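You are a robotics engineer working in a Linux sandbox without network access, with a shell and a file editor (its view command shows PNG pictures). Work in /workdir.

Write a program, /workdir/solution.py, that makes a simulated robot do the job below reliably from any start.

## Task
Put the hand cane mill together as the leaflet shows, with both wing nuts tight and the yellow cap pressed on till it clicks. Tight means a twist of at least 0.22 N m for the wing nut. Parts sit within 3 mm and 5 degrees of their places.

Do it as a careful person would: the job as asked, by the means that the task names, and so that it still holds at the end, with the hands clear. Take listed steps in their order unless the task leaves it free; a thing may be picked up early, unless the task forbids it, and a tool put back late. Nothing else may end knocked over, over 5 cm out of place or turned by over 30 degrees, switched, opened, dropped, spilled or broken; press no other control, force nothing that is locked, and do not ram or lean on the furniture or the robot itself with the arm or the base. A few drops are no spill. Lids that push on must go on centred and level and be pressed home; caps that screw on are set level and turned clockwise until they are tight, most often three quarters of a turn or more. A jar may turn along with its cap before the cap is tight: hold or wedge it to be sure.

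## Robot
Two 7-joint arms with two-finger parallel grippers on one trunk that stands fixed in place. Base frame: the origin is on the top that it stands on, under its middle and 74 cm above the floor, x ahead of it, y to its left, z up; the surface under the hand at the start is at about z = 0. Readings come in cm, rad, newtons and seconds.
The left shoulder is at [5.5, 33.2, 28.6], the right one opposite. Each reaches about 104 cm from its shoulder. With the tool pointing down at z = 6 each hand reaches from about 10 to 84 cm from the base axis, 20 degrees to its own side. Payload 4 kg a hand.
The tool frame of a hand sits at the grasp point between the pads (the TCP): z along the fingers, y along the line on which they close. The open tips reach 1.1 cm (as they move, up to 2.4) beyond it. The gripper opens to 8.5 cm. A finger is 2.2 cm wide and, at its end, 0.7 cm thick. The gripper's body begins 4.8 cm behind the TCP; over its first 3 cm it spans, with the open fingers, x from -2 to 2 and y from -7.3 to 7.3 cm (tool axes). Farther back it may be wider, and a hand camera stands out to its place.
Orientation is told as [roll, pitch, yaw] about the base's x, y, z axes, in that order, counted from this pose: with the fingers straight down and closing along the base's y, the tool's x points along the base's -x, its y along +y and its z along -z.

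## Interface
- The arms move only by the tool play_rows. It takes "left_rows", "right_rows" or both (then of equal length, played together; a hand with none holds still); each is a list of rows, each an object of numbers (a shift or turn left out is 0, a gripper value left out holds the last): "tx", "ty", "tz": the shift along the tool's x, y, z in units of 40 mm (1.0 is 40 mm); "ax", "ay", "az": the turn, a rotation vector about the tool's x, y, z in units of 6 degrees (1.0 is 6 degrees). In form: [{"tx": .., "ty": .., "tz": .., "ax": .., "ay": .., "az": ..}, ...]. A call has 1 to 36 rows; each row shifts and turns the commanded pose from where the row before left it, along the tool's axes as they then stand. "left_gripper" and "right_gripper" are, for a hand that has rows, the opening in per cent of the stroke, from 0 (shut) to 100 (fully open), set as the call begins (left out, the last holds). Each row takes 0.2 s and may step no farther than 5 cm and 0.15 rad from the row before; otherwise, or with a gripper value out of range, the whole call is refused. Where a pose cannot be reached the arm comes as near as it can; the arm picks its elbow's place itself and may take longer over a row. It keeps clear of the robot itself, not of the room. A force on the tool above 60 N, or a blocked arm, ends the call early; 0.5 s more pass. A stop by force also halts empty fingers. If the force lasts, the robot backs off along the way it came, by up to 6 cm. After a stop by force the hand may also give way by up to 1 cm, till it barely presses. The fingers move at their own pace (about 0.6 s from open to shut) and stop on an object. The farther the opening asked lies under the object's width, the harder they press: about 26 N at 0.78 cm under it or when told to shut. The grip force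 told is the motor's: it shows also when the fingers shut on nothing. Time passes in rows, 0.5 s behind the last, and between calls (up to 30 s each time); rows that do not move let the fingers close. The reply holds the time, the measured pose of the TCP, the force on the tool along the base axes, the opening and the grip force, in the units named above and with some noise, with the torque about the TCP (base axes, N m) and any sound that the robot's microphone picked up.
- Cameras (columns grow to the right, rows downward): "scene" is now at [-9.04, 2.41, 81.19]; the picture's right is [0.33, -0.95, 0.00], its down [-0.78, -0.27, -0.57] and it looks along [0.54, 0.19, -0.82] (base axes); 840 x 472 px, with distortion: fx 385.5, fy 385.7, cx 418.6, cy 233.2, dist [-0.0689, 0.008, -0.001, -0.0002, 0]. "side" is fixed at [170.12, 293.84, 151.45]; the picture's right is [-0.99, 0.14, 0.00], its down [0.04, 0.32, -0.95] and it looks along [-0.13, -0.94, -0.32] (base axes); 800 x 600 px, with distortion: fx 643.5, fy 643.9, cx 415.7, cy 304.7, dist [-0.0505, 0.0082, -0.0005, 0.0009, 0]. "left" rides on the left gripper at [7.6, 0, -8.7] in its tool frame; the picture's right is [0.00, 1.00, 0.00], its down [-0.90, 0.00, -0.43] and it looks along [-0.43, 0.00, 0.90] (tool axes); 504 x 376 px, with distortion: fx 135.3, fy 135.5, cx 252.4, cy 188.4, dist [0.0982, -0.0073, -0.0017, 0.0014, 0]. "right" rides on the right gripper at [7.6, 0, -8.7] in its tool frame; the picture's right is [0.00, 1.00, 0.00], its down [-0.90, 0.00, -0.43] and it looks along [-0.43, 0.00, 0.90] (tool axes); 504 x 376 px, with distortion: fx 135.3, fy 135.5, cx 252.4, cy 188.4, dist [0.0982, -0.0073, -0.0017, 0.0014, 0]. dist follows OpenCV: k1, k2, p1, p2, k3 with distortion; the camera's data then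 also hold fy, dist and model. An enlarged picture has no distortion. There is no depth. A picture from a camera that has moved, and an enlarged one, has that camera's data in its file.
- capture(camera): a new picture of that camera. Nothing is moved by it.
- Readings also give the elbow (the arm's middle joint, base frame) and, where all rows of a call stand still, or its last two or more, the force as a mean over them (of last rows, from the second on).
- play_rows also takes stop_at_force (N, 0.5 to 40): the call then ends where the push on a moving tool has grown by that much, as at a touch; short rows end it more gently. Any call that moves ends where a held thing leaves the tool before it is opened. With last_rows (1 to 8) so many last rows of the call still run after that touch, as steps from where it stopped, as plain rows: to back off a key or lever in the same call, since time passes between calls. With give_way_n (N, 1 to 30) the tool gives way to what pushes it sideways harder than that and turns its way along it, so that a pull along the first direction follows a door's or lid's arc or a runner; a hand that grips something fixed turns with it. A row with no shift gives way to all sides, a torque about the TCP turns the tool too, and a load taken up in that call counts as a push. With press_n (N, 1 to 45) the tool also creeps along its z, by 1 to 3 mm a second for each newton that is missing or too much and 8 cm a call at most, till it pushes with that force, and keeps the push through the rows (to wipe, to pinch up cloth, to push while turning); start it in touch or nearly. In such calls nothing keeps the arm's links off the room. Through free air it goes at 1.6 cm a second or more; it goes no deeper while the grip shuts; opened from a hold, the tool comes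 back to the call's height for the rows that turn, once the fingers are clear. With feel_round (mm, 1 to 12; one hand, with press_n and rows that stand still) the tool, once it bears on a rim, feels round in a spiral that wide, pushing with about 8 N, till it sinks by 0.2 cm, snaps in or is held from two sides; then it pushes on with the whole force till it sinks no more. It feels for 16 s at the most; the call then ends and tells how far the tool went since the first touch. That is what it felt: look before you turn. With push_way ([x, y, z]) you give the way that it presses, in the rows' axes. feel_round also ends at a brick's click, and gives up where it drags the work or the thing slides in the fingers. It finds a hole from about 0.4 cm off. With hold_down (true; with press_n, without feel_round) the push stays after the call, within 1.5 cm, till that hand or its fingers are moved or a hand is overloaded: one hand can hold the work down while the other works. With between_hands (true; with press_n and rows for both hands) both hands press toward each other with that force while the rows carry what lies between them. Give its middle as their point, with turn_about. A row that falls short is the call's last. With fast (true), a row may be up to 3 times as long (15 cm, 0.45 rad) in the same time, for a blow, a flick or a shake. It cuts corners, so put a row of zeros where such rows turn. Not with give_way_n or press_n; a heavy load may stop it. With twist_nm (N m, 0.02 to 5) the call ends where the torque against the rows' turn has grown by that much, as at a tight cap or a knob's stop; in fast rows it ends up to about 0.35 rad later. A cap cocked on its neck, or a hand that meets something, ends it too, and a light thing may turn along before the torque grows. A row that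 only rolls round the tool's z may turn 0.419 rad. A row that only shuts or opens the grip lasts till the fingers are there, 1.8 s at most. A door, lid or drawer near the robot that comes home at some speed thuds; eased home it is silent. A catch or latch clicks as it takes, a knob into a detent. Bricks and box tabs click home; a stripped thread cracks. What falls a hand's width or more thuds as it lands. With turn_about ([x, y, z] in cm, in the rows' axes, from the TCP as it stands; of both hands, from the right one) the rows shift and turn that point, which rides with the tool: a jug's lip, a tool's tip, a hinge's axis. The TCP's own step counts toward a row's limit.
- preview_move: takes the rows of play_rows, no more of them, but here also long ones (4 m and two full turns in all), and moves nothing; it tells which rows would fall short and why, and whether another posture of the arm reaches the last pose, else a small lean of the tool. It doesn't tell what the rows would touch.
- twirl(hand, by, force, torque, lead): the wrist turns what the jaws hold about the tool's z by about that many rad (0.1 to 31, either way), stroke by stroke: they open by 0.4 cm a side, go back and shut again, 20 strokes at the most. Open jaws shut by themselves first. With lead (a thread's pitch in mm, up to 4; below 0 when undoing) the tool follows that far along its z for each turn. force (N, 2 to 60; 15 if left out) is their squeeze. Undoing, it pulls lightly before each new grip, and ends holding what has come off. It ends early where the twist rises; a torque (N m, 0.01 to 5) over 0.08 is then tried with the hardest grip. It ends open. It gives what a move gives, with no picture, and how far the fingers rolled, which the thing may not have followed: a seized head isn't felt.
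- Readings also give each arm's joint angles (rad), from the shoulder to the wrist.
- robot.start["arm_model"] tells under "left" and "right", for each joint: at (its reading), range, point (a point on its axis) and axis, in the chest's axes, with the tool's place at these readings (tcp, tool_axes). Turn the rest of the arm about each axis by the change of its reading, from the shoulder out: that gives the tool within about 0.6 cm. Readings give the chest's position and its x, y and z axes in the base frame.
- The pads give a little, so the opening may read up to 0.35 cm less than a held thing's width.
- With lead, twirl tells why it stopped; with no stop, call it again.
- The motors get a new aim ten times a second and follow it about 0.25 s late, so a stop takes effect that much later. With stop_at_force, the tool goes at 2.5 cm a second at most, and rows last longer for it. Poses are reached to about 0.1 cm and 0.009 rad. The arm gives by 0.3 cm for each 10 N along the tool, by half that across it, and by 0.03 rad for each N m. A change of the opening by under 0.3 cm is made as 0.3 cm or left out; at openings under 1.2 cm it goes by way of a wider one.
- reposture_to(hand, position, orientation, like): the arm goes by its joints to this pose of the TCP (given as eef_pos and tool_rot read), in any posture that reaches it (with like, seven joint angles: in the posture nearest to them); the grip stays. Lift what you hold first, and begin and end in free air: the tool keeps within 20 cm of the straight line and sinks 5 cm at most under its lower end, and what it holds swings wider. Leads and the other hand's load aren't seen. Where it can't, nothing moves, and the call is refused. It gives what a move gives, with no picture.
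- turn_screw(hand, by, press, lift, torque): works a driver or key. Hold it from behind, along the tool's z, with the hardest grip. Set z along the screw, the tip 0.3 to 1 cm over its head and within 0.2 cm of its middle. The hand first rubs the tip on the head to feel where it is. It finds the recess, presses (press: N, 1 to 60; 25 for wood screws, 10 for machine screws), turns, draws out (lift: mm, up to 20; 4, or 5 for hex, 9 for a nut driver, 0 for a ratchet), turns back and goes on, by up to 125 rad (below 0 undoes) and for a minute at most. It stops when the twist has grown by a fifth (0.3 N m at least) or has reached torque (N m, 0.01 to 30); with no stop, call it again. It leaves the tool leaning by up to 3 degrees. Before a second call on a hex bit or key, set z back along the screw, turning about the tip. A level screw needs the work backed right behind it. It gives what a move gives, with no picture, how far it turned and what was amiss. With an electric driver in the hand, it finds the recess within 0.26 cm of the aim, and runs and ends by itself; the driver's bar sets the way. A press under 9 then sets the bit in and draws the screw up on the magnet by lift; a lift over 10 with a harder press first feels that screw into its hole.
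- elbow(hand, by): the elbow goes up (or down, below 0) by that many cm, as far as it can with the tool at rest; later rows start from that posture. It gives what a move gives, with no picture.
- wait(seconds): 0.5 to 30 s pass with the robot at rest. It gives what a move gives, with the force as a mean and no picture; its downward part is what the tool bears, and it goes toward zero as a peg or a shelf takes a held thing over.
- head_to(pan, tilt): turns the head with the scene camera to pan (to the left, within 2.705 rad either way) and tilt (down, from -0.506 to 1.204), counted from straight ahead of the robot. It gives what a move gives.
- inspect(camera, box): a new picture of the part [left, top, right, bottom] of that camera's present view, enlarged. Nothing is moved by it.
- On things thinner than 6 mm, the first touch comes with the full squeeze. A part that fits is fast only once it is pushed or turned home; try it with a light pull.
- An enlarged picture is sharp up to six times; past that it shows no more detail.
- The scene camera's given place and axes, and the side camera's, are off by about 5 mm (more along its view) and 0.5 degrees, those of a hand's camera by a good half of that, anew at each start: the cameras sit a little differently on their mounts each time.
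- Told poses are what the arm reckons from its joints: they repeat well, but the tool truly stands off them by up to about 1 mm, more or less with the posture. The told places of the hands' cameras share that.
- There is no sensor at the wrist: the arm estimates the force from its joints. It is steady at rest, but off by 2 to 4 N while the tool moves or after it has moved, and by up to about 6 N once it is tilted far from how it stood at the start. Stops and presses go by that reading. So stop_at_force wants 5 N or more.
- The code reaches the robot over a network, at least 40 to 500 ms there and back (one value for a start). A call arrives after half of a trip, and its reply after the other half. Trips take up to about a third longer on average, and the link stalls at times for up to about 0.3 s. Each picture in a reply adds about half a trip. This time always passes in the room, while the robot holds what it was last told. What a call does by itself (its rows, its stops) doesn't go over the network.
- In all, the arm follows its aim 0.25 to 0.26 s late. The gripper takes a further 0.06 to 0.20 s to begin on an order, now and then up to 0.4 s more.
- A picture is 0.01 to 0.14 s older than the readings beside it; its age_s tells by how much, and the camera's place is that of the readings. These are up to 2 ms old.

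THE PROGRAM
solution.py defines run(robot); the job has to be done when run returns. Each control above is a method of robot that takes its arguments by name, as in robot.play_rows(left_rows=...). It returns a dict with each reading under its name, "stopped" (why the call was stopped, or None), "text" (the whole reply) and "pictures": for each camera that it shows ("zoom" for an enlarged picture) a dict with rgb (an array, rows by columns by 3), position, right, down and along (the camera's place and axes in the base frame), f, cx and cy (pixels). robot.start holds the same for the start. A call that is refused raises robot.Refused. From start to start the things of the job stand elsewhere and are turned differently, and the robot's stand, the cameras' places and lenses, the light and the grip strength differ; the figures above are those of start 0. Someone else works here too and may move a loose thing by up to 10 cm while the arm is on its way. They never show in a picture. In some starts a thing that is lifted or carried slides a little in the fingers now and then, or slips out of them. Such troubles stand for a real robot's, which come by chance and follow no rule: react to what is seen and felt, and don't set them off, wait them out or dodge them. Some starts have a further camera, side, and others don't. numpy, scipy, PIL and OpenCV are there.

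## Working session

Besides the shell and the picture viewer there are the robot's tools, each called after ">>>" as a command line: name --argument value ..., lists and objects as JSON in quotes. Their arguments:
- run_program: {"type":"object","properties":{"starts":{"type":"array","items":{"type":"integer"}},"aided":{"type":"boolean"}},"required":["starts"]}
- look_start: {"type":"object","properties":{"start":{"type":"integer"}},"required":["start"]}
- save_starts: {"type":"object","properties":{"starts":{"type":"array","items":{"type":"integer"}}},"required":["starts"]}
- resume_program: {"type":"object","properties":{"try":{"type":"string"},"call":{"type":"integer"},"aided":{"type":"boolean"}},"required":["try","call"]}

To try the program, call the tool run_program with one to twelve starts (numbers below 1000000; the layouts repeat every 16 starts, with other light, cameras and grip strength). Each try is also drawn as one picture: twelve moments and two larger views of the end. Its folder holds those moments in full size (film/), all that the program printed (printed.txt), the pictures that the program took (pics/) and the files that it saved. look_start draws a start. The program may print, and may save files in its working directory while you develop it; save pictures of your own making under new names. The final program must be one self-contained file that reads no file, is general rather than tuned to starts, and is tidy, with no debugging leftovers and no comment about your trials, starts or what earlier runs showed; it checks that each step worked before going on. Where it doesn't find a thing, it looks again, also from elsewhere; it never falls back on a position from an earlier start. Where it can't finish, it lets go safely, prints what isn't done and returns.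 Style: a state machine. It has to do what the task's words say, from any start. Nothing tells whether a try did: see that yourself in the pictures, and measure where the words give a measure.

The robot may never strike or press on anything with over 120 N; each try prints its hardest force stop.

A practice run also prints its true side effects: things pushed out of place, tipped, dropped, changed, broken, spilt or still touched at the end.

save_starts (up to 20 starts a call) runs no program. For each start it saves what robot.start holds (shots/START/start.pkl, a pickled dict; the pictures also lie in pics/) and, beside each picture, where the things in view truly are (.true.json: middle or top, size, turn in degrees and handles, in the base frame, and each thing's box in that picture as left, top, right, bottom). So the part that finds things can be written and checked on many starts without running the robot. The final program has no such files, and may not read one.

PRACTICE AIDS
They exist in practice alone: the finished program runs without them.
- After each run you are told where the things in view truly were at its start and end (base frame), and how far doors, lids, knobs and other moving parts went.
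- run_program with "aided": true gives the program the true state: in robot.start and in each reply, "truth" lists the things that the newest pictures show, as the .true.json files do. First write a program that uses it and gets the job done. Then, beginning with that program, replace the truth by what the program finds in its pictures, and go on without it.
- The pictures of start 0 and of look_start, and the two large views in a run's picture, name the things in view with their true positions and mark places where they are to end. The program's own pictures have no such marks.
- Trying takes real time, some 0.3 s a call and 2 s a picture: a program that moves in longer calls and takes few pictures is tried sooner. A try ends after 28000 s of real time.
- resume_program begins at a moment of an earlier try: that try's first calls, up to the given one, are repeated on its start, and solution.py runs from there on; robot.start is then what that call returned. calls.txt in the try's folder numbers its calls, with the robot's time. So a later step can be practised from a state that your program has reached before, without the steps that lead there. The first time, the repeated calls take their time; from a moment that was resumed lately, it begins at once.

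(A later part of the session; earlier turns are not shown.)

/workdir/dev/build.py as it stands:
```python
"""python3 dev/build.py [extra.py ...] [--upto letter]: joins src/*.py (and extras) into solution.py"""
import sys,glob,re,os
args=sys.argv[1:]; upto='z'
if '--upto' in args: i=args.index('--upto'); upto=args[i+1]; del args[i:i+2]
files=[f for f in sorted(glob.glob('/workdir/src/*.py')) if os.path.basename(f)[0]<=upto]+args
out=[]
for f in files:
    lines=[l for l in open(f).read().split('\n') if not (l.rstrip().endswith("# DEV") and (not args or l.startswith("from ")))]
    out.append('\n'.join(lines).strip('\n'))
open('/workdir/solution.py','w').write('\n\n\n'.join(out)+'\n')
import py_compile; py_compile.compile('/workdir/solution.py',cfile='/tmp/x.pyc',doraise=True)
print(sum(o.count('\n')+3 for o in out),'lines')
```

>>> run_program --starts '[114,115,116,117,118,119,120,121]'

```text
start 114: the program ran to its end; ended at 1581 s after 647 calls; force stops 0; side effects: none; picture: runs/069_start114/film.png
truly, at the start (base frame, cm): flanged bush middle [43.4, 4.9, 1.3], turned -1.0 degrees; flanged bush middle [59.6, -23.6, 1.3], turned 90.0 degrees; flanged bush middle [47.0, -13.2, 1.3], turned -23.0 degrees; flanged bush middle [31.0, 23.9, 1.3], turned 165.0 degrees; flanged bush middle [49.9, 6.8, 1.3], turned -32.0 degrees; flanged bush middle [36.5, -25.5, 1.3], turned 127.0 degrees; short-shaft roller middle [20.2, 5.2, 7.7], turned 170.0 degrees; gear middle [32.9, 46.6, 1.2], turned 70.0 degrees; long-shaft roller middle [51.7, -21.8, 9.4], turned -81.0 degrees; gear middle [42.2, 49.8, 1.2], turned -49.0 degrees; short-shaft roller middle [54.9, -12.8, 7.7], turned 96.0 degrees; gear middle [56.5, 32.4, 1.2], turned -57.0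 degrees; bearing plate middle [57.1, 9.1, 0.7], turned -94.0 degrees; crank middle [56.1, 61.8, 3.9], turned 30.0 degrees; cane guide middle [22.1, 25.1, 4.5], turned 47.0 degrees; wing nut middle [50.0, 53.2, 0.7], turned 113.0 degrees
truly, at the end (base frame, cm): flanged bush middle [40.1, 19.5, 15.6], turned -62.0 degrees; flanged bush middle [40.0, 30.5, 4.6], turned 29.0 degrees; flanged bush middle [39.9, 25.0, 15.6], turned 172.0 degrees; flanged bush middle [40.0, 30.5, 15.6], turned -111.0 degrees; flanged bush middle [40.0, 25.0, 4.6], turned -36.0 degrees; flanged bush middle [40.1, 19.5, 4.6], turned 127.0 degrees; short-shaft roller middle [40.0, 30.5, 11.5], turned -118.0 degrees; gear middle [39.8, 25.0, 18.0], turned -82.0 degrees; long-shaft roller middle [39.9, 25.0, 13.2], turned -23.0 degrees; gear middle [40.0, 30.5, 18.0], turned 54.0 degrees; short-shaft roller middle [40.1, 19.6, 11.5], turned -45.0 degrees; gear middle [40.1, 19.6, 18.0], turned -174.0 degrees; bearing plate middle [40.0, 25.0, 14.9], turned -90.0 degrees; crank middle [39.1, 30.7, 22.9], turned 97.0 degrees; cane guide middle [44.6, 22.3, 7.7], turned -90.0 degrees; wing nut middle [40.0, 37.5, 16.8], turned -85.0 degrees
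Setback: the right arm was stopped in row 5 (right hand): the held thing left the tool; the commanded pose is now the measured one
Setback: the short roller is not in the fingers
Setback: the left arm was stopped in row 7 (left hand): the held thing left the tool; the commanded pose is now the measured one
Setback: the bush is not where it was
The mill is put together.

start 115: the program ran to its end; ended at 1514 s after 642 calls; force stops 0; side effects: none; picture: runs/069_start115/film.png
truly, at the start (base frame, cm): flanged bush middle [48.0, 12.2, 1.3], turned -68.0 degrees; flanged bush middle [41.2, 7.6, 1.3], turned 126.0 degrees; flanged bush middle [46.1, -23.0, 1.3], turned -33.0 degrees; flanged bush middle [16.3, 1.9, 1.3], turned -48.0 degrees; flanged bush middle [50.1, -15.8, 1.3], turned -103.0 degrees; flanged bush middle [15.5, -26.1, 1.3], turned -96.0 degrees; short-shaft roller middle [35.8, -9.9, 7.7], turned -76.0 degrees; gear middle [41.4, 54.7, 1.2], turned -180.0 degrees; long-shaft roller middle [16.2, 18.1, 9.4], turned 100.0 degrees; gear middle [32.8, 65.2, 1.2], turned -100.0 degrees; short-shaft roller middle [46.8, -6.9, 7.7], turned -102.0 degrees; gear middle [16.1, 27.6, 1.2], turned -172.0 degrees; bearing plate middle [42.6, 35.2, 0.7], turned 88.0 degrees; crank middle [18.9, 40.0, 3.9], turned -67.0 degrees; cane guide middle [30.8, 57.7, 4.5], turned -1.0 degrees; wing nut middle [21.7, 71.1, 0.7], turned 38.0 degrees
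truly, at the end (base frame, cm): flanged bush middle [30.0, 19.4, 4.6], turned 66.0 degrees; flanged bush middle [29.9, 25.0, 4.6], turned 113.0 degrees; flanged bush middle [30.0, 30.6, 4.6], turned -141.0 degrees; flanged bush middle [30.0, 30.5, 15.6], turned 7.0 degrees; flanged bush middle [30.0, 19.4, 15.6], turned -53.0 degrees; flanged bush middle [29.9, 25.0, 15.5], turned 170.0 degrees; short-shaft roller middle [30.0, 19.4, 11.5], turned -51.0 degrees; gear middle [30.0, 19.4, 18.0], turned 6.0 degrees; long-shaft roller middle [29.9, 25.0, 13.2], turned 159.0 degrees; gear middle [29.9, 25.1, 18.0], turned -82.0 degrees; short-shaft roller middle [30.0, 30.6, 11.5], turned 90.0 degrees; gear middle [30.0, 30.5, 18.0], turned -30.0 degrees; bearing plate middle [30.0, 25.0, 14.9], turned -90.0 degrees; crank middle [29.0, 30.7, 22.8], turned 99.0 degrees; cane guide middle [34.5, 22.3, 7.7], turned -90.0 degrees; wing nut middle [30.0, 12.5, 16.8], turned 30.0 degrees
The mill is put together.

start 116: the program ran to its end; ended at 1497 s after 671 calls; force stops 0; side effects: none; picture: runs/069_start116/film.png
truly, at the start (base frame, cm): flanged bush middle [60.8, -3.6, 1.3], turned 84.0 degrees; flanged bush middle [31.2, 11.9, 1.3], turned 48.0 degrees; flanged bush middle [46.4, -20.6, 1.3], turned 160.0 degrees; flanged bush middle [47.3, -7.0, 1.3], turned -171.0 degrees; flanged bush middle [53.6, -4.0, 1.3], turned -99.0 degrees; flanged bush middle [58.6, -11.1, 1.3], turned -158.0 degrees; short-shaft roller middle [37.4, -23.2, 2.6], turned 72.0 degrees; gear middle [24.9, 39.1, 1.2], turned -91.0 degrees; long-shaft roller middle [38.2, 7.3, 9.4], turned 168.0 degrees; gear middle [42.3, 67.4, 1.2], turned 88.0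 degrees; short-shaft roller middle [53.8, 4.6, 7.7], turned -151.0 degrees; gear middle [29.4, 53.5, 1.2], turned 156.0 degrees; bearing plate middle [57.7, 30.3, 0.7], turned 88.0 degrees; crank middle [26.4, 69.6, 3.9], turned 53.0 degrees; cane guide middle [51.1, 64.9, 4.5], turned 104.0 degrees; wing nut middle [41.0, 56.0, 0.7], turned -173.0 degrees
truly, at the end (base frame, cm): flanged bush middle [39.9, 25.1, 4.6], turned 116.0 degrees; flanged bush middle [40.0, 30.5, 15.6], turned -53.0 degrees; flanged bush middle [40.0, 19.5, 4.6], turned 161.0 degrees; flanged bush middle [39.9, 25.0, 15.6], turned -140.0 degrees; flanged bush middle [40.0, 30.5, 4.6], turned -129.0 degrees; flanged bush middle [40.0, 19.5, 15.6], turned -133.0 degrees; short-shaft roller middle [40.0, 30.5, 11.5], turned 120.0 degrees; gear middle [40.0, 30.5, 18.0], turned -66.0 degrees; long-shaft roller middle [39.9, 25.0, 13.2], turned -144.0 degrees; gear middle [39.9, 25.0, 18.0], turned -19.0 degrees; short-shaft roller middle [40.0, 19.5, 11.5], turned 106.0 degrees; gear middle [40.0, 19.5, 18.0], turned -6.0 degrees; bearing plate middle [40.0, 25.0, 14.9], turned 90.0 degrees; crank middle [39.2, 30.7, 22.9], turned 96.0 degrees; cane guide middle [44.5, 22.3, 7.7], turned -90.0 degrees; wing nut middle [40.0, 12.5, 16.8], turned 66.0 degrees
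Setback: the wing nut has turned in the fingers
Setback: the wing nut lies another way
Setback: the left arm was stopped in row 6 (left hand): the held thing left the tool; the commanded pose is now the measured one
The mill is put together.

start 117: the program ran to its end; ended at 1953 s after 830 calls; force stops 0; side effects: trapiche nut1 on the floor; picture: runs/069_start117/film.png
truly, at the start (base frame, cm): flanged bush middle [61.4, -5.0, 1.3], turned 93.0 degrees; flanged bush middle [31.0, 21.1, 1.3], turned -146.0 degrees; flanged bush middle [62.8, 28.7, 1.3], turned -120.0 degrees; flanged bush middle [48.5, 5.2, 1.3], turned -77.0 degrees; flanged bush middle [50.4, 22.5, 1.3], turned 51.0 degrees; flanged bush middle [57.7, 5.4, 1.3], turned -141.0 degrees; short-shaft roller middle [45.5, -29.6, 2.6], turned 7.0 degrees; gear middle [43.7, 45.3, 1.2], turned 43.0 degrees; long-shaft roller middle [25.2, 7.4, 9.4], turned 86.0 degrees; gear middle [31.8, 34.8, 1.2], turned -89.0 degrees; short-shaft roller middle [54.5, -10.1, 7.7], turned -21.0 degrees; gear middle [53.9, 74.1, 1.2], turned -67.0 degrees; bearing plate middle [56.5, 25.0, 0.7], turned 90.0 degrees; crank middle [36.8, 65.0, 3.9], turned 111.0 degrees; cane guide middle [47.2, 56.0, 4.5], turned -154.0 degrees; wing nut middle [32.9, 76.9, 0.7], turned -106.0 degrees
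truly, at the end (base frame, cm): flanged bush middle [40.0, 25.0, 15.6], turned -29.0 degrees; flanged bush middle [40.0, 30.6, 15.6], turned -67.0 degrees; flanged bush middle [40.0, 19.5, 4.6], turned 45.0 degrees; flanged bush middle [40.0, 30.5, 4.6], turned -3.0 degrees; flanged bush middle [40.1, 19.5, 15.6], turned 22.0 degrees; flanged bush middle [39.9, 25.0, 4.6], turned -112.0 degrees; short-shaft roller middle [39.9, 30.5, 11.5], turned 179.0 degrees; gear middle [43.7, 45.3, 1.2], turned 43.0 degrees; long-shaft roller middle [40.0, 25.0, 13.2], turned 180.0 degrees; gear middle [55.3, 49.8, 1.2], turned -153.0 degrees; short-shaft roller middle [40.0, 19.6, 11.5], turned 14.0 degrees; gear middle [53.9, 74.1, 1.2], turned -67.0 degrees; bearing plate middle [40.0, 25.0, 14.9], turned 90.0 degrees; crank middle [36.8, 65.0, 3.9], turned 111.0 degrees; cane guide middle [44.5, 22.3, 7.7], turned -90.0 degrees; wing nut middle [18.1, -56.4, -73.2], turned 163.0 degrees
Setback: the left arm was stopped in row 3 (left hand): the held thing left the tool; the commanded pose is now the measured one
Setback: the right arm was stopped in row 27 (right hand): the held thing left the tool; the commanded pose is now the measured one
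Setback: the wing nut is not in the fingers
Setback: no wing nut is to be seen
Setback: no wing nut is to be seen
Setback: no wing nut is to be seen
Setback: no wing nut is to be seen
Not fitted: wing nut, gear, gear, gear, crank, cap

start 118: the program ran to its end; ended at 1288 s after 547 calls; force stops 0; side effects: trapiche roller1 on the floor; picture: runs/069_start118/film.png
truly, at the start (base frame, cm): flanged bush middle [26.7, 2.0, 1.3], turned -22.0 degrees; flanged bush middle [10.1, 14.0, 1.3], turned -170.0 degrees; flanged bush middle [31.7, -7.2, 1.3], turned -145.0 degrees; flanged bush middle [31.5, -15.6, 1.3], turned 44.0 degrees; flanged bush middle [40.1, -4.6, 1.3], turned -161.0 degrees; flanged bush middle [25.2, -11.1, 1.3], turned -140.0 degrees; short-shaft roller middle [5.9, -19.9, 7.7], turned -90.0 degrees; gear middle [27.6, 44.9, 1.2], turned -73.0 degrees; long-shaft roller middle [34.4, 3.3, 9.4], turned -119.0 degrees; gear middle [41.1, 52.2, 1.2], turned -157.0 degrees; short-shaft roller middle [22.1, -26.2, 7.7], turned -106.0 degrees; gear middle [16.0, 48.9, 1.2], turned -100.0 degrees; bearing plate middle [33.8, 23.0, 0.7], turned 91.0 degrees; crank middle [9.7, 57.2, 3.9], turned 180.0 degrees; cane guide middle [17.1, 75.9, 4.5], turned 58.0 degrees; wing nut middle [30.6, 79.4, 0.7], turned 5.0 degrees
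truly, at the end (base frame, cm): flanged bush middle [26.7, 2.0, 1.3], turned -22.0 degrees; flanged bush middle [20.0, 25.0, 4.6], turned -155.0 degrees; flanged bush middle [31.7, -7.2, 1.3], turned -145.0 degrees; flanged bush middle [20.0, 19.5, 4.6], turned -1.0 degrees; flanged bush middle [20.0, 30.5, 4.6], turned -157.0 degrees; flanged bush middle [25.2, -11.1, 1.3], turned -140.0 degrees; short-shaft roller middle [-12.8, -2.2, -71.4], turned 90.0 degrees; gear middle [27.6, 44.9, 1.2], turned -73.0 degrees; long-shaft roller middle [20.0, 25.1, 13.2], turned -88.0 degrees; gear middle [41.1, 52.2, 1.2], turned -157.0 degrees; short-shaft roller middle [20.0, 19.5, 11.5], turned 150.0 degrees; gear middle [16.0, 48.9, 1.2], turned -100.0 degrees; bearing plate middle [33.8, 23.0, 0.7], turned 91.0 degrees; crank middle [9.7, 57.2, 3.9], turned 180.0 degrees; cane guide middle [24.5, 22.3, 7.7], turned -90.0 degrees; wing nut middle [30.6, 79.4, 0.7], turned 5.0 degrees
Setback: the short roller is not in the fingers
Setback: no short roller is to be seen
Setback: no short roller is to be seen
Setback: no short roller is to be seen
Setback: no short roller is to be seen
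Not fitted: short roller, plate, bush, bush, bush, wing nut, wing nut, gear, gear, gear, crank, cap

start 119: the program ran to its end; ended at 1518 s after 620 calls; force stops 0; side effects: none; picture: runs/069_start119/film.png
truly, at the start (base frame, cm): flanged bush middle [39.8, 5.1, 1.3], turned 81.0 degrees; flanged bush middle [39.1, -2.1, 1.3], turned -174.0 degrees; flanged bush middle [50.9, -10.4, 1.3], turned -167.0 degrees; flanged bush middle [18.2, 11.8, 1.3], turned -176.0 degrees; flanged bush middle [45.4, 14.0, 1.3], turned -89.0 degrees; flanged bush middle [8.2, 8.7, 1.3], turned -26.0 degrees; short-shaft roller middle [47.9, 5.2, 7.7], turned -144.0 degrees; gear middle [20.6, 26.4, 1.2], turned -95.0 degrees; long-shaft roller middle [41.1, -8.8, 9.4], turned 83.0 degrees; gear middle [40.2, 55.9, 1.2], turned 179.0 degrees; short-shaft roller middle [35.4, -20.3, 7.7], turned -88.0 degrees; gear middle [26.9, 43.9, 1.2], turned -58.0 degrees; bearing plate middle [45.8, 34.8, 0.7], turned 68.0 degrees; crank middle [44.8, 72.9, 3.9], turned 72.0 degrees; cane guide middle [29.3, 69.1, 4.5], turned -78.0 degrees; wing nut middle [33.5, 79.3, 0.7], turned 24.0 degrees
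truly, at the end (base frame, cm): flanged bush middle [29.8, 25.0, 15.6], turned 110.0 degrees; flanged bush middle [30.0, 30.5, 4.6], turned -9.0 degrees; flanged bush middle [30.0, 25.0, 4.6], turned 180.0 degrees; flanged bush middle [30.0, 19.4, 15.6], turned -161.0 degrees; flanged bush middle [30.0, 19.5, 4.6], turned 157.0 degrees; flanged bush middle [30.0, 30.5, 15.6], turned 33.0 degrees; short-shaft roller middle [30.0, 19.4, 11.5], turned -46.0 degrees; gear middle [30.0, 30.5, 18.0], turned -114.0 degrees; long-shaft roller middle [29.9, 25.1, 13.2], turned 159.0 degrees; gear middle [29.8, 25.1, 18.0], turned -137.0 degrees; short-shaft roller middle [30.0, 30.5, 11.5], turned -57.0 degrees; gear middle [30.0, 19.4, 18.0], turned -174.0 degrees; bearing plate middle [29.9, 25.0, 14.9], turned -90.0 degrees; crank middle [28.8, 30.7, 22.8], turned 99.0 degrees; cane guide middle [34.5, 22.2, 7.7], turned 90.0 degrees; wing nut middle [30.0, 37.5, 16.8], turned -120.0 degrees
The mill is put together.

start 120: the program ran to its end; ended at 1540 s after 658 calls; force stops 0; side effects: none; picture: runs/069_start120/film.png
truly, at the start (base frame, cm): flanged bush middle [44.2, 8.4, 1.3], turned 131.0 degrees; flanged bush middle [57.0, 6.7, 1.3], turned -16.0 degrees; flanged bush middle [44.0, -18.4, 1.3], turned -79.0 degrees; flanged bush middle [19.7, 21.2, 1.3], turned -118.0 degrees; flanged bush middle [57.4, -26.0, 1.3], turned -153.0 degrees; flanged bush middle [34.1, -30.0, 1.3], turned 95.0 degrees; short-shaft roller middle [30.5, 13.1, 2.6], turned 6.0 degrees; gear middle [45.9, 59.8, 1.2], turned 82.0 degrees; long-shaft roller middle [28.1, 26.0, 9.4], turned -109.0 degrees; gear middle [15.6, 34.4, 1.2], turned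 -93.0 degrees; short-shaft roller middle [50.7, -7.9, 7.7], turned 138.0 degrees; gear middle [37.0, 62.0, 1.2], turned 42.0 degrees; bearing plate middle [54.4, 25.0, 0.7], turned 92.0 degrees; crank middle [60.7, 70.3, 3.9], turned -104.0 degrees; cane guide middle [34.9, 53.9, 4.5], turned 98.0 degrees; wing nut middle [57.1, 43.3, 0.7], turned -28.0 degrees
truly, at the end (base frame, cm): flanged bush middle [40.0, 24.9, 4.6], turned 160.0 degrees; flanged bush middle [40.0, 25.1, 15.6], turned 45.0 degrees; flanged bush middle [40.0, 19.5, 4.6], turned 102.0 degrees; flanged bush middle [40.0, 30.5, 4.6], turned -180.0 degrees; flanged bush middle [40.0, 19.5, 15.6], turned 79.0 degrees; short-shaft roller middle [40.0, 30.6, 11.5], turned -21.0 degrees; gear middle [40.0, 25.1, 18.0], turned 96.0 degrees; long-shaft roller middle [40.0, 25.0, 13.2], turned -87.0 degrees; gear middle [40.0, 30.6, 18.0], turned -30.0 degrees; short-shaft roller middle [40.0, 19.5, 11.5], turned -120.0 degrees; gear middle [40.0, 19.5, 18.0], turned -174.0 degrees; bearing plate middle [40.0, 25.0, 14.9], turned 90.0 degrees; crank middle [39.7, 30.8, 22.8], turned 93.0 degrees; cane guide middle [44.5, 22.3, 7.7], turned 90.0 degrees; wing nut middle [40.0, 37.5, 16.8], turned -86.0 degrees; wing nut middle [40.0, 12.5, 16.8], turned 63.0 degrees
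Setback: the plate is not where it was
The mill is put together.

start 121: the program ran to its end; ended at 1606 s after 636 calls; force stops 0; side effects: none; picture: runs/069_start121/film.png
truly, at the start (base frame, cm): flanged bush middle [62.5, 34.2, 1.3], turned -30.0 degrees; flanged bush middle [49.8, -14.3, 1.3], turned 102.0 degrees; flanged bush middle [21.2, 20.1, 1.3], turned -139.0 degrees; flanged bush middle [61.6, 17.8, 1.3], turned 126.0 degrees; flanged bush middle [54.0, -8.5, 1.3], turned -154.0 degrees; flanged bush middle [18.4, -21.6, 1.3], turned -158.0 degrees; short-shaft roller middle [50.1, 3.8, 2.6], turned 93.0 degrees; gear middle [29.1, 24.9, 1.2], turned 165.0 degrees; long-shaft roller middle [24.3, 8.6, 9.4], turned 34.0 degrees; gear middle [59.2, 44.2, 1.2], turned -12.0 degrees; short-shaft roller middle [42.6, -3.7, 7.7], turned -89.0 degrees; gear middle [29.8, 74.6, 1.2], turned -78.0 degrees; bearing plate middle [53.3, 21.5, 0.7], turned -84.0 degrees; crank middle [28.6, 47.6, 3.9], turned -71.0 degrees; cane guide middle [41.6, 56.3, 4.5], turned 60.0 degrees; wing nut middle [43.4, 75.9, 0.7], turned 99.0 degrees
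truly, at the end (base frame, cm): flanged bush middle [40.1, 24.9, 15.5], turned -1.0 degrees; flanged bush middle [40.1, 19.4, 4.6], turned -68.0 degrees; flanged bush middle [40.0, 30.5, 4.6], turned 36.0 degrees; flanged bush middle [40.1, 24.9, 4.6], turned -112.0 degrees; flanged bush middle [40.0, 30.5, 15.6], turned -140.0 degrees; short-shaft roller middle [40.0, 30.5, 11.5], turned -129.0 degrees; gear middle [40.0, 30.5, 18.0], turned -18.0 degrees; long-shaft roller middle [40.1, 24.8, 13.2], turned 151.0 degrees; gear middle [40.1, 24.8, 18.0], turned 39.0 degrees; short-shaft roller middle [40.1, 19.4, 11.5], turned -1.0 degrees; gear middle [40.1, 19.4, 18.0], turned -174.0 degrees; bearing plate middle [40.0, 24.9, 14.9], turned -90.0 degrees; crank middle [40.0, 30.5, 22.9], turned 91.0 degrees; cane guide middle [44.5, 22.2, 7.7], turned 90.0 degrees; wing nut middle [40.0, 37.5, 16.8], turned -86.0 degrees; wing nut middle [40.0, 12.5, 16.8], turned -114.0 degrees
The mill is put together.
```

```bash
cd /workdir; ls runs | tail -20; ls runs/069_start117 runs/069_start118; cat runs/069_start117/printed.txt; cat runs/069_start118/printed.txt
```

```text
064_start106
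064_start107
064_start108
064_start109
064_start110
064_start111
064_start112
064_start129
065_start108
066_start108
067_start108
068_start108
069_start114
069_start115
069_start116
069_start117
069_start118
069_start119
069_start120
069_start121
runs/069_start117:
calls.txt
film
film.png
pics
printed.txt
solution.py

runs/069_start118:
calls.txt
film
film.png
pics
printed.txt
solution.py
Setback: the left arm was stopped in row 3 (left hand): the held thing left the tool; the commanded pose is now the measured one
Setback: the right arm was stopped in row 27 (right hand): the held thing left the tool; the commanded pose is now the measured one
Setback: the wing nut is not in the fingers
Setback: no wing nut is to be seen
Setback: no wing nut is to be seen
Setback: no wing nut is to be seen
Setback: no wing nut is to be seen
Not fitted: wing nut, gear, gear, gear, crank, cap
Setback: the short roller is not in the fingers
Setback: no short roller is to be seen
Setback: no short roller is to be seen
Setback: no short roller is to be seen
Setback: no short roller is to be seen
Not fitted: short roller, plate, bush, bush, bush, wing nut, wing nut, gear, gear, gear, crank, cap
```

```bash
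cd /workdir; wc -l src/*; cat dev/s.sh; cat dev/res.sh; cat dev/hooks.py; cat dev/x1.py
```

```text
   167 src/a_geom.py
   212 src/b_vision.py
   149 src/c_shapes.py
   229 src/d_arm.py
   140 src/e_kinds.py
   183 src/f_find.py
   142 src/g_world.py
   167 src/h_plan.py
   219 src/i_rig.py
    44 src/j_seats.py
   334 src/k_skills.py
   208 src/l_job.py
  2194 total
#!/bin/bash
python3 /workdir/dev/sum.py "$@" | sed -E 's/\[[0-9]+ s[0-9]+\] (left|right) arm was stopped[^;]*; //g; s/stopped in row ([0-9]+) \((left|right) hand\): the held thing[^;]*/SLIP r\1/g; s/\[[0-9]+ s[0-9]+\] heard: thud; //g; s/\[[0-9]+ s[0-9]+\] twisted; //g'
#!/bin/bash
# dev/res.sh try call [limit] : build a solution that resumes the job snapshot
echo "JOB='$1/job$(printf %03d $2).pkl'; LIMIT=${3:-999}" > /tmp/job.py; python3 /workdir/dev/build.py dev/hooks.py dev/x1.py /tmp/job.py dev/r.py
import pickle,io,sys,time
np.set_printoptions(precision=2,suppress=True,linewidth=200)
def _names():
    g=globals(); return {id(v):k for k,v in g.items() if isinstance(v,(type,Kind,Shape)) or type(v).__name__=='function'}|{id(h):('H',k,i) for k,v in g.items() if isinstance(v,Kind) for i,h in enumerate(v.holds)}|{id(v.shape):('S',k) for k,v in g.items() if isinstance(v,Kind)}|{id(h):('E',i) for i,h in enumerate(g.get('SEATS',()))}
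def snapshot(obj,path,robot=None):
    N=_names()
    class P(pickle.Pickler):
        def persistent_id(s,o):
            if robot is not None and o is robot: return 'ROBOT'
            if type(o).__name__=='View': return ('V',cv2.imencode('.png',o.rgb)[1],o.focal,o.middle,o.pose,o.screens)
            return N.get(id(o))
    P(open(path,'wb')).dump(obj)
def restore(path,robot=None):
    g=globals()
    class U(pickle.Unpickler):
        def persistent_load(s,k):
            if k=='ROBOT': return robot
            if isinstance(k,str): return g[k]
            if k[0]=='V': return View(dict(rgb=k[1] if k[1].ndim==3 else cv2.imdecode(k[1],1),f=k[2],cx=k[3][0],cy=k[3][1]),k[4],k[5])
            if k[0]=='E': return g['SEATS'][k[1]]
            return g[k[1]].holds[k[2]] if k[0]=='H' else g[k[1]].shape
    return U(open(path,'rb')).load()
_call=Link.call
def _counted(self,control,**kw):
    self.n=getattr(self,'n',0)+1
    r=_call(self,control,**kw)
    for l in r['text'].splitlines():
        if l.startswith('heard') or (l.startswith('stopped') and 'as much as was asked' not in l and 'torque grew' not in l and 'it sank' not in l): say(self.n,'*',r['clock'],l[:170])
    return r
Link.call=_counted
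def delta(a,b): return np.r_[(b[:3,3]-a[:3,3]),rotvec(b@inverse(a))*100].round(2)
Arm.fence=None
NOISE=0.0
def fmt(x):
    if isinstance(x,np.ndarray): return '['+' '.join(f'{v:.2f}'.replace('0.','.',1) if abs(v)<1 else f'{v:.1f}' for v in x)+']'
    return f'{x:.2f}' if isinstance(x,float) else str(x)
_out=[]
def say(*a):
    with open('log.txt','a') as f: f.write(' '.join(map(str,a))+'\n')
_print=print
def print(*a,**k):
    say('!',*a)
    if not str(a[0]).startswith(('Setb','stray')): _print(*[str(x)[:110] for x in a],**k)
def log(rig,what,view,items,*values):
    say(rig.link.n,what,*map(fmt,values))
    if view is None: return
    im=cv2.resize(view.rgb,None,fx=1.5,fy=1.5,interpolation=cv2.INTER_CUBIC).copy()
    for shape,pose in items:
        _,px,_=view.trace(shape,pose,5.0,[o for o in items if o[0] is not shape])
        for u,v in (px+0.5)*1.5-0.5: cv2.circle(im,(int(round(u)),int(round(v))),1,(255,0,255),-1)
    cv2.imwrite(f'{rig.link.n:03d}_{what}.jpg',im[...,::-1])
    snapshot((view,items),f'{rig.link.n:03d}_{what}.pkl')
def save_job(job):
    s,job.setback=job.setback,None
    snapshot(job,f'job{job.rig.link.n:03d}.pkl',job.rig.link.robot); job.setback=s
def resume(path,robot):
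    job=restore('/workdir/runs/'+path,robot); job.rig.link.readings.update(robot.start); return job
def guarded(f,robot):
    import traceback
    try: f(robot)
    except Exception as e: say(traceback.format_exc()); _print('CRASH',repr(e)[:200])
_run=run
def run(robot): guarded(_run,robot)
Link.n=0
```

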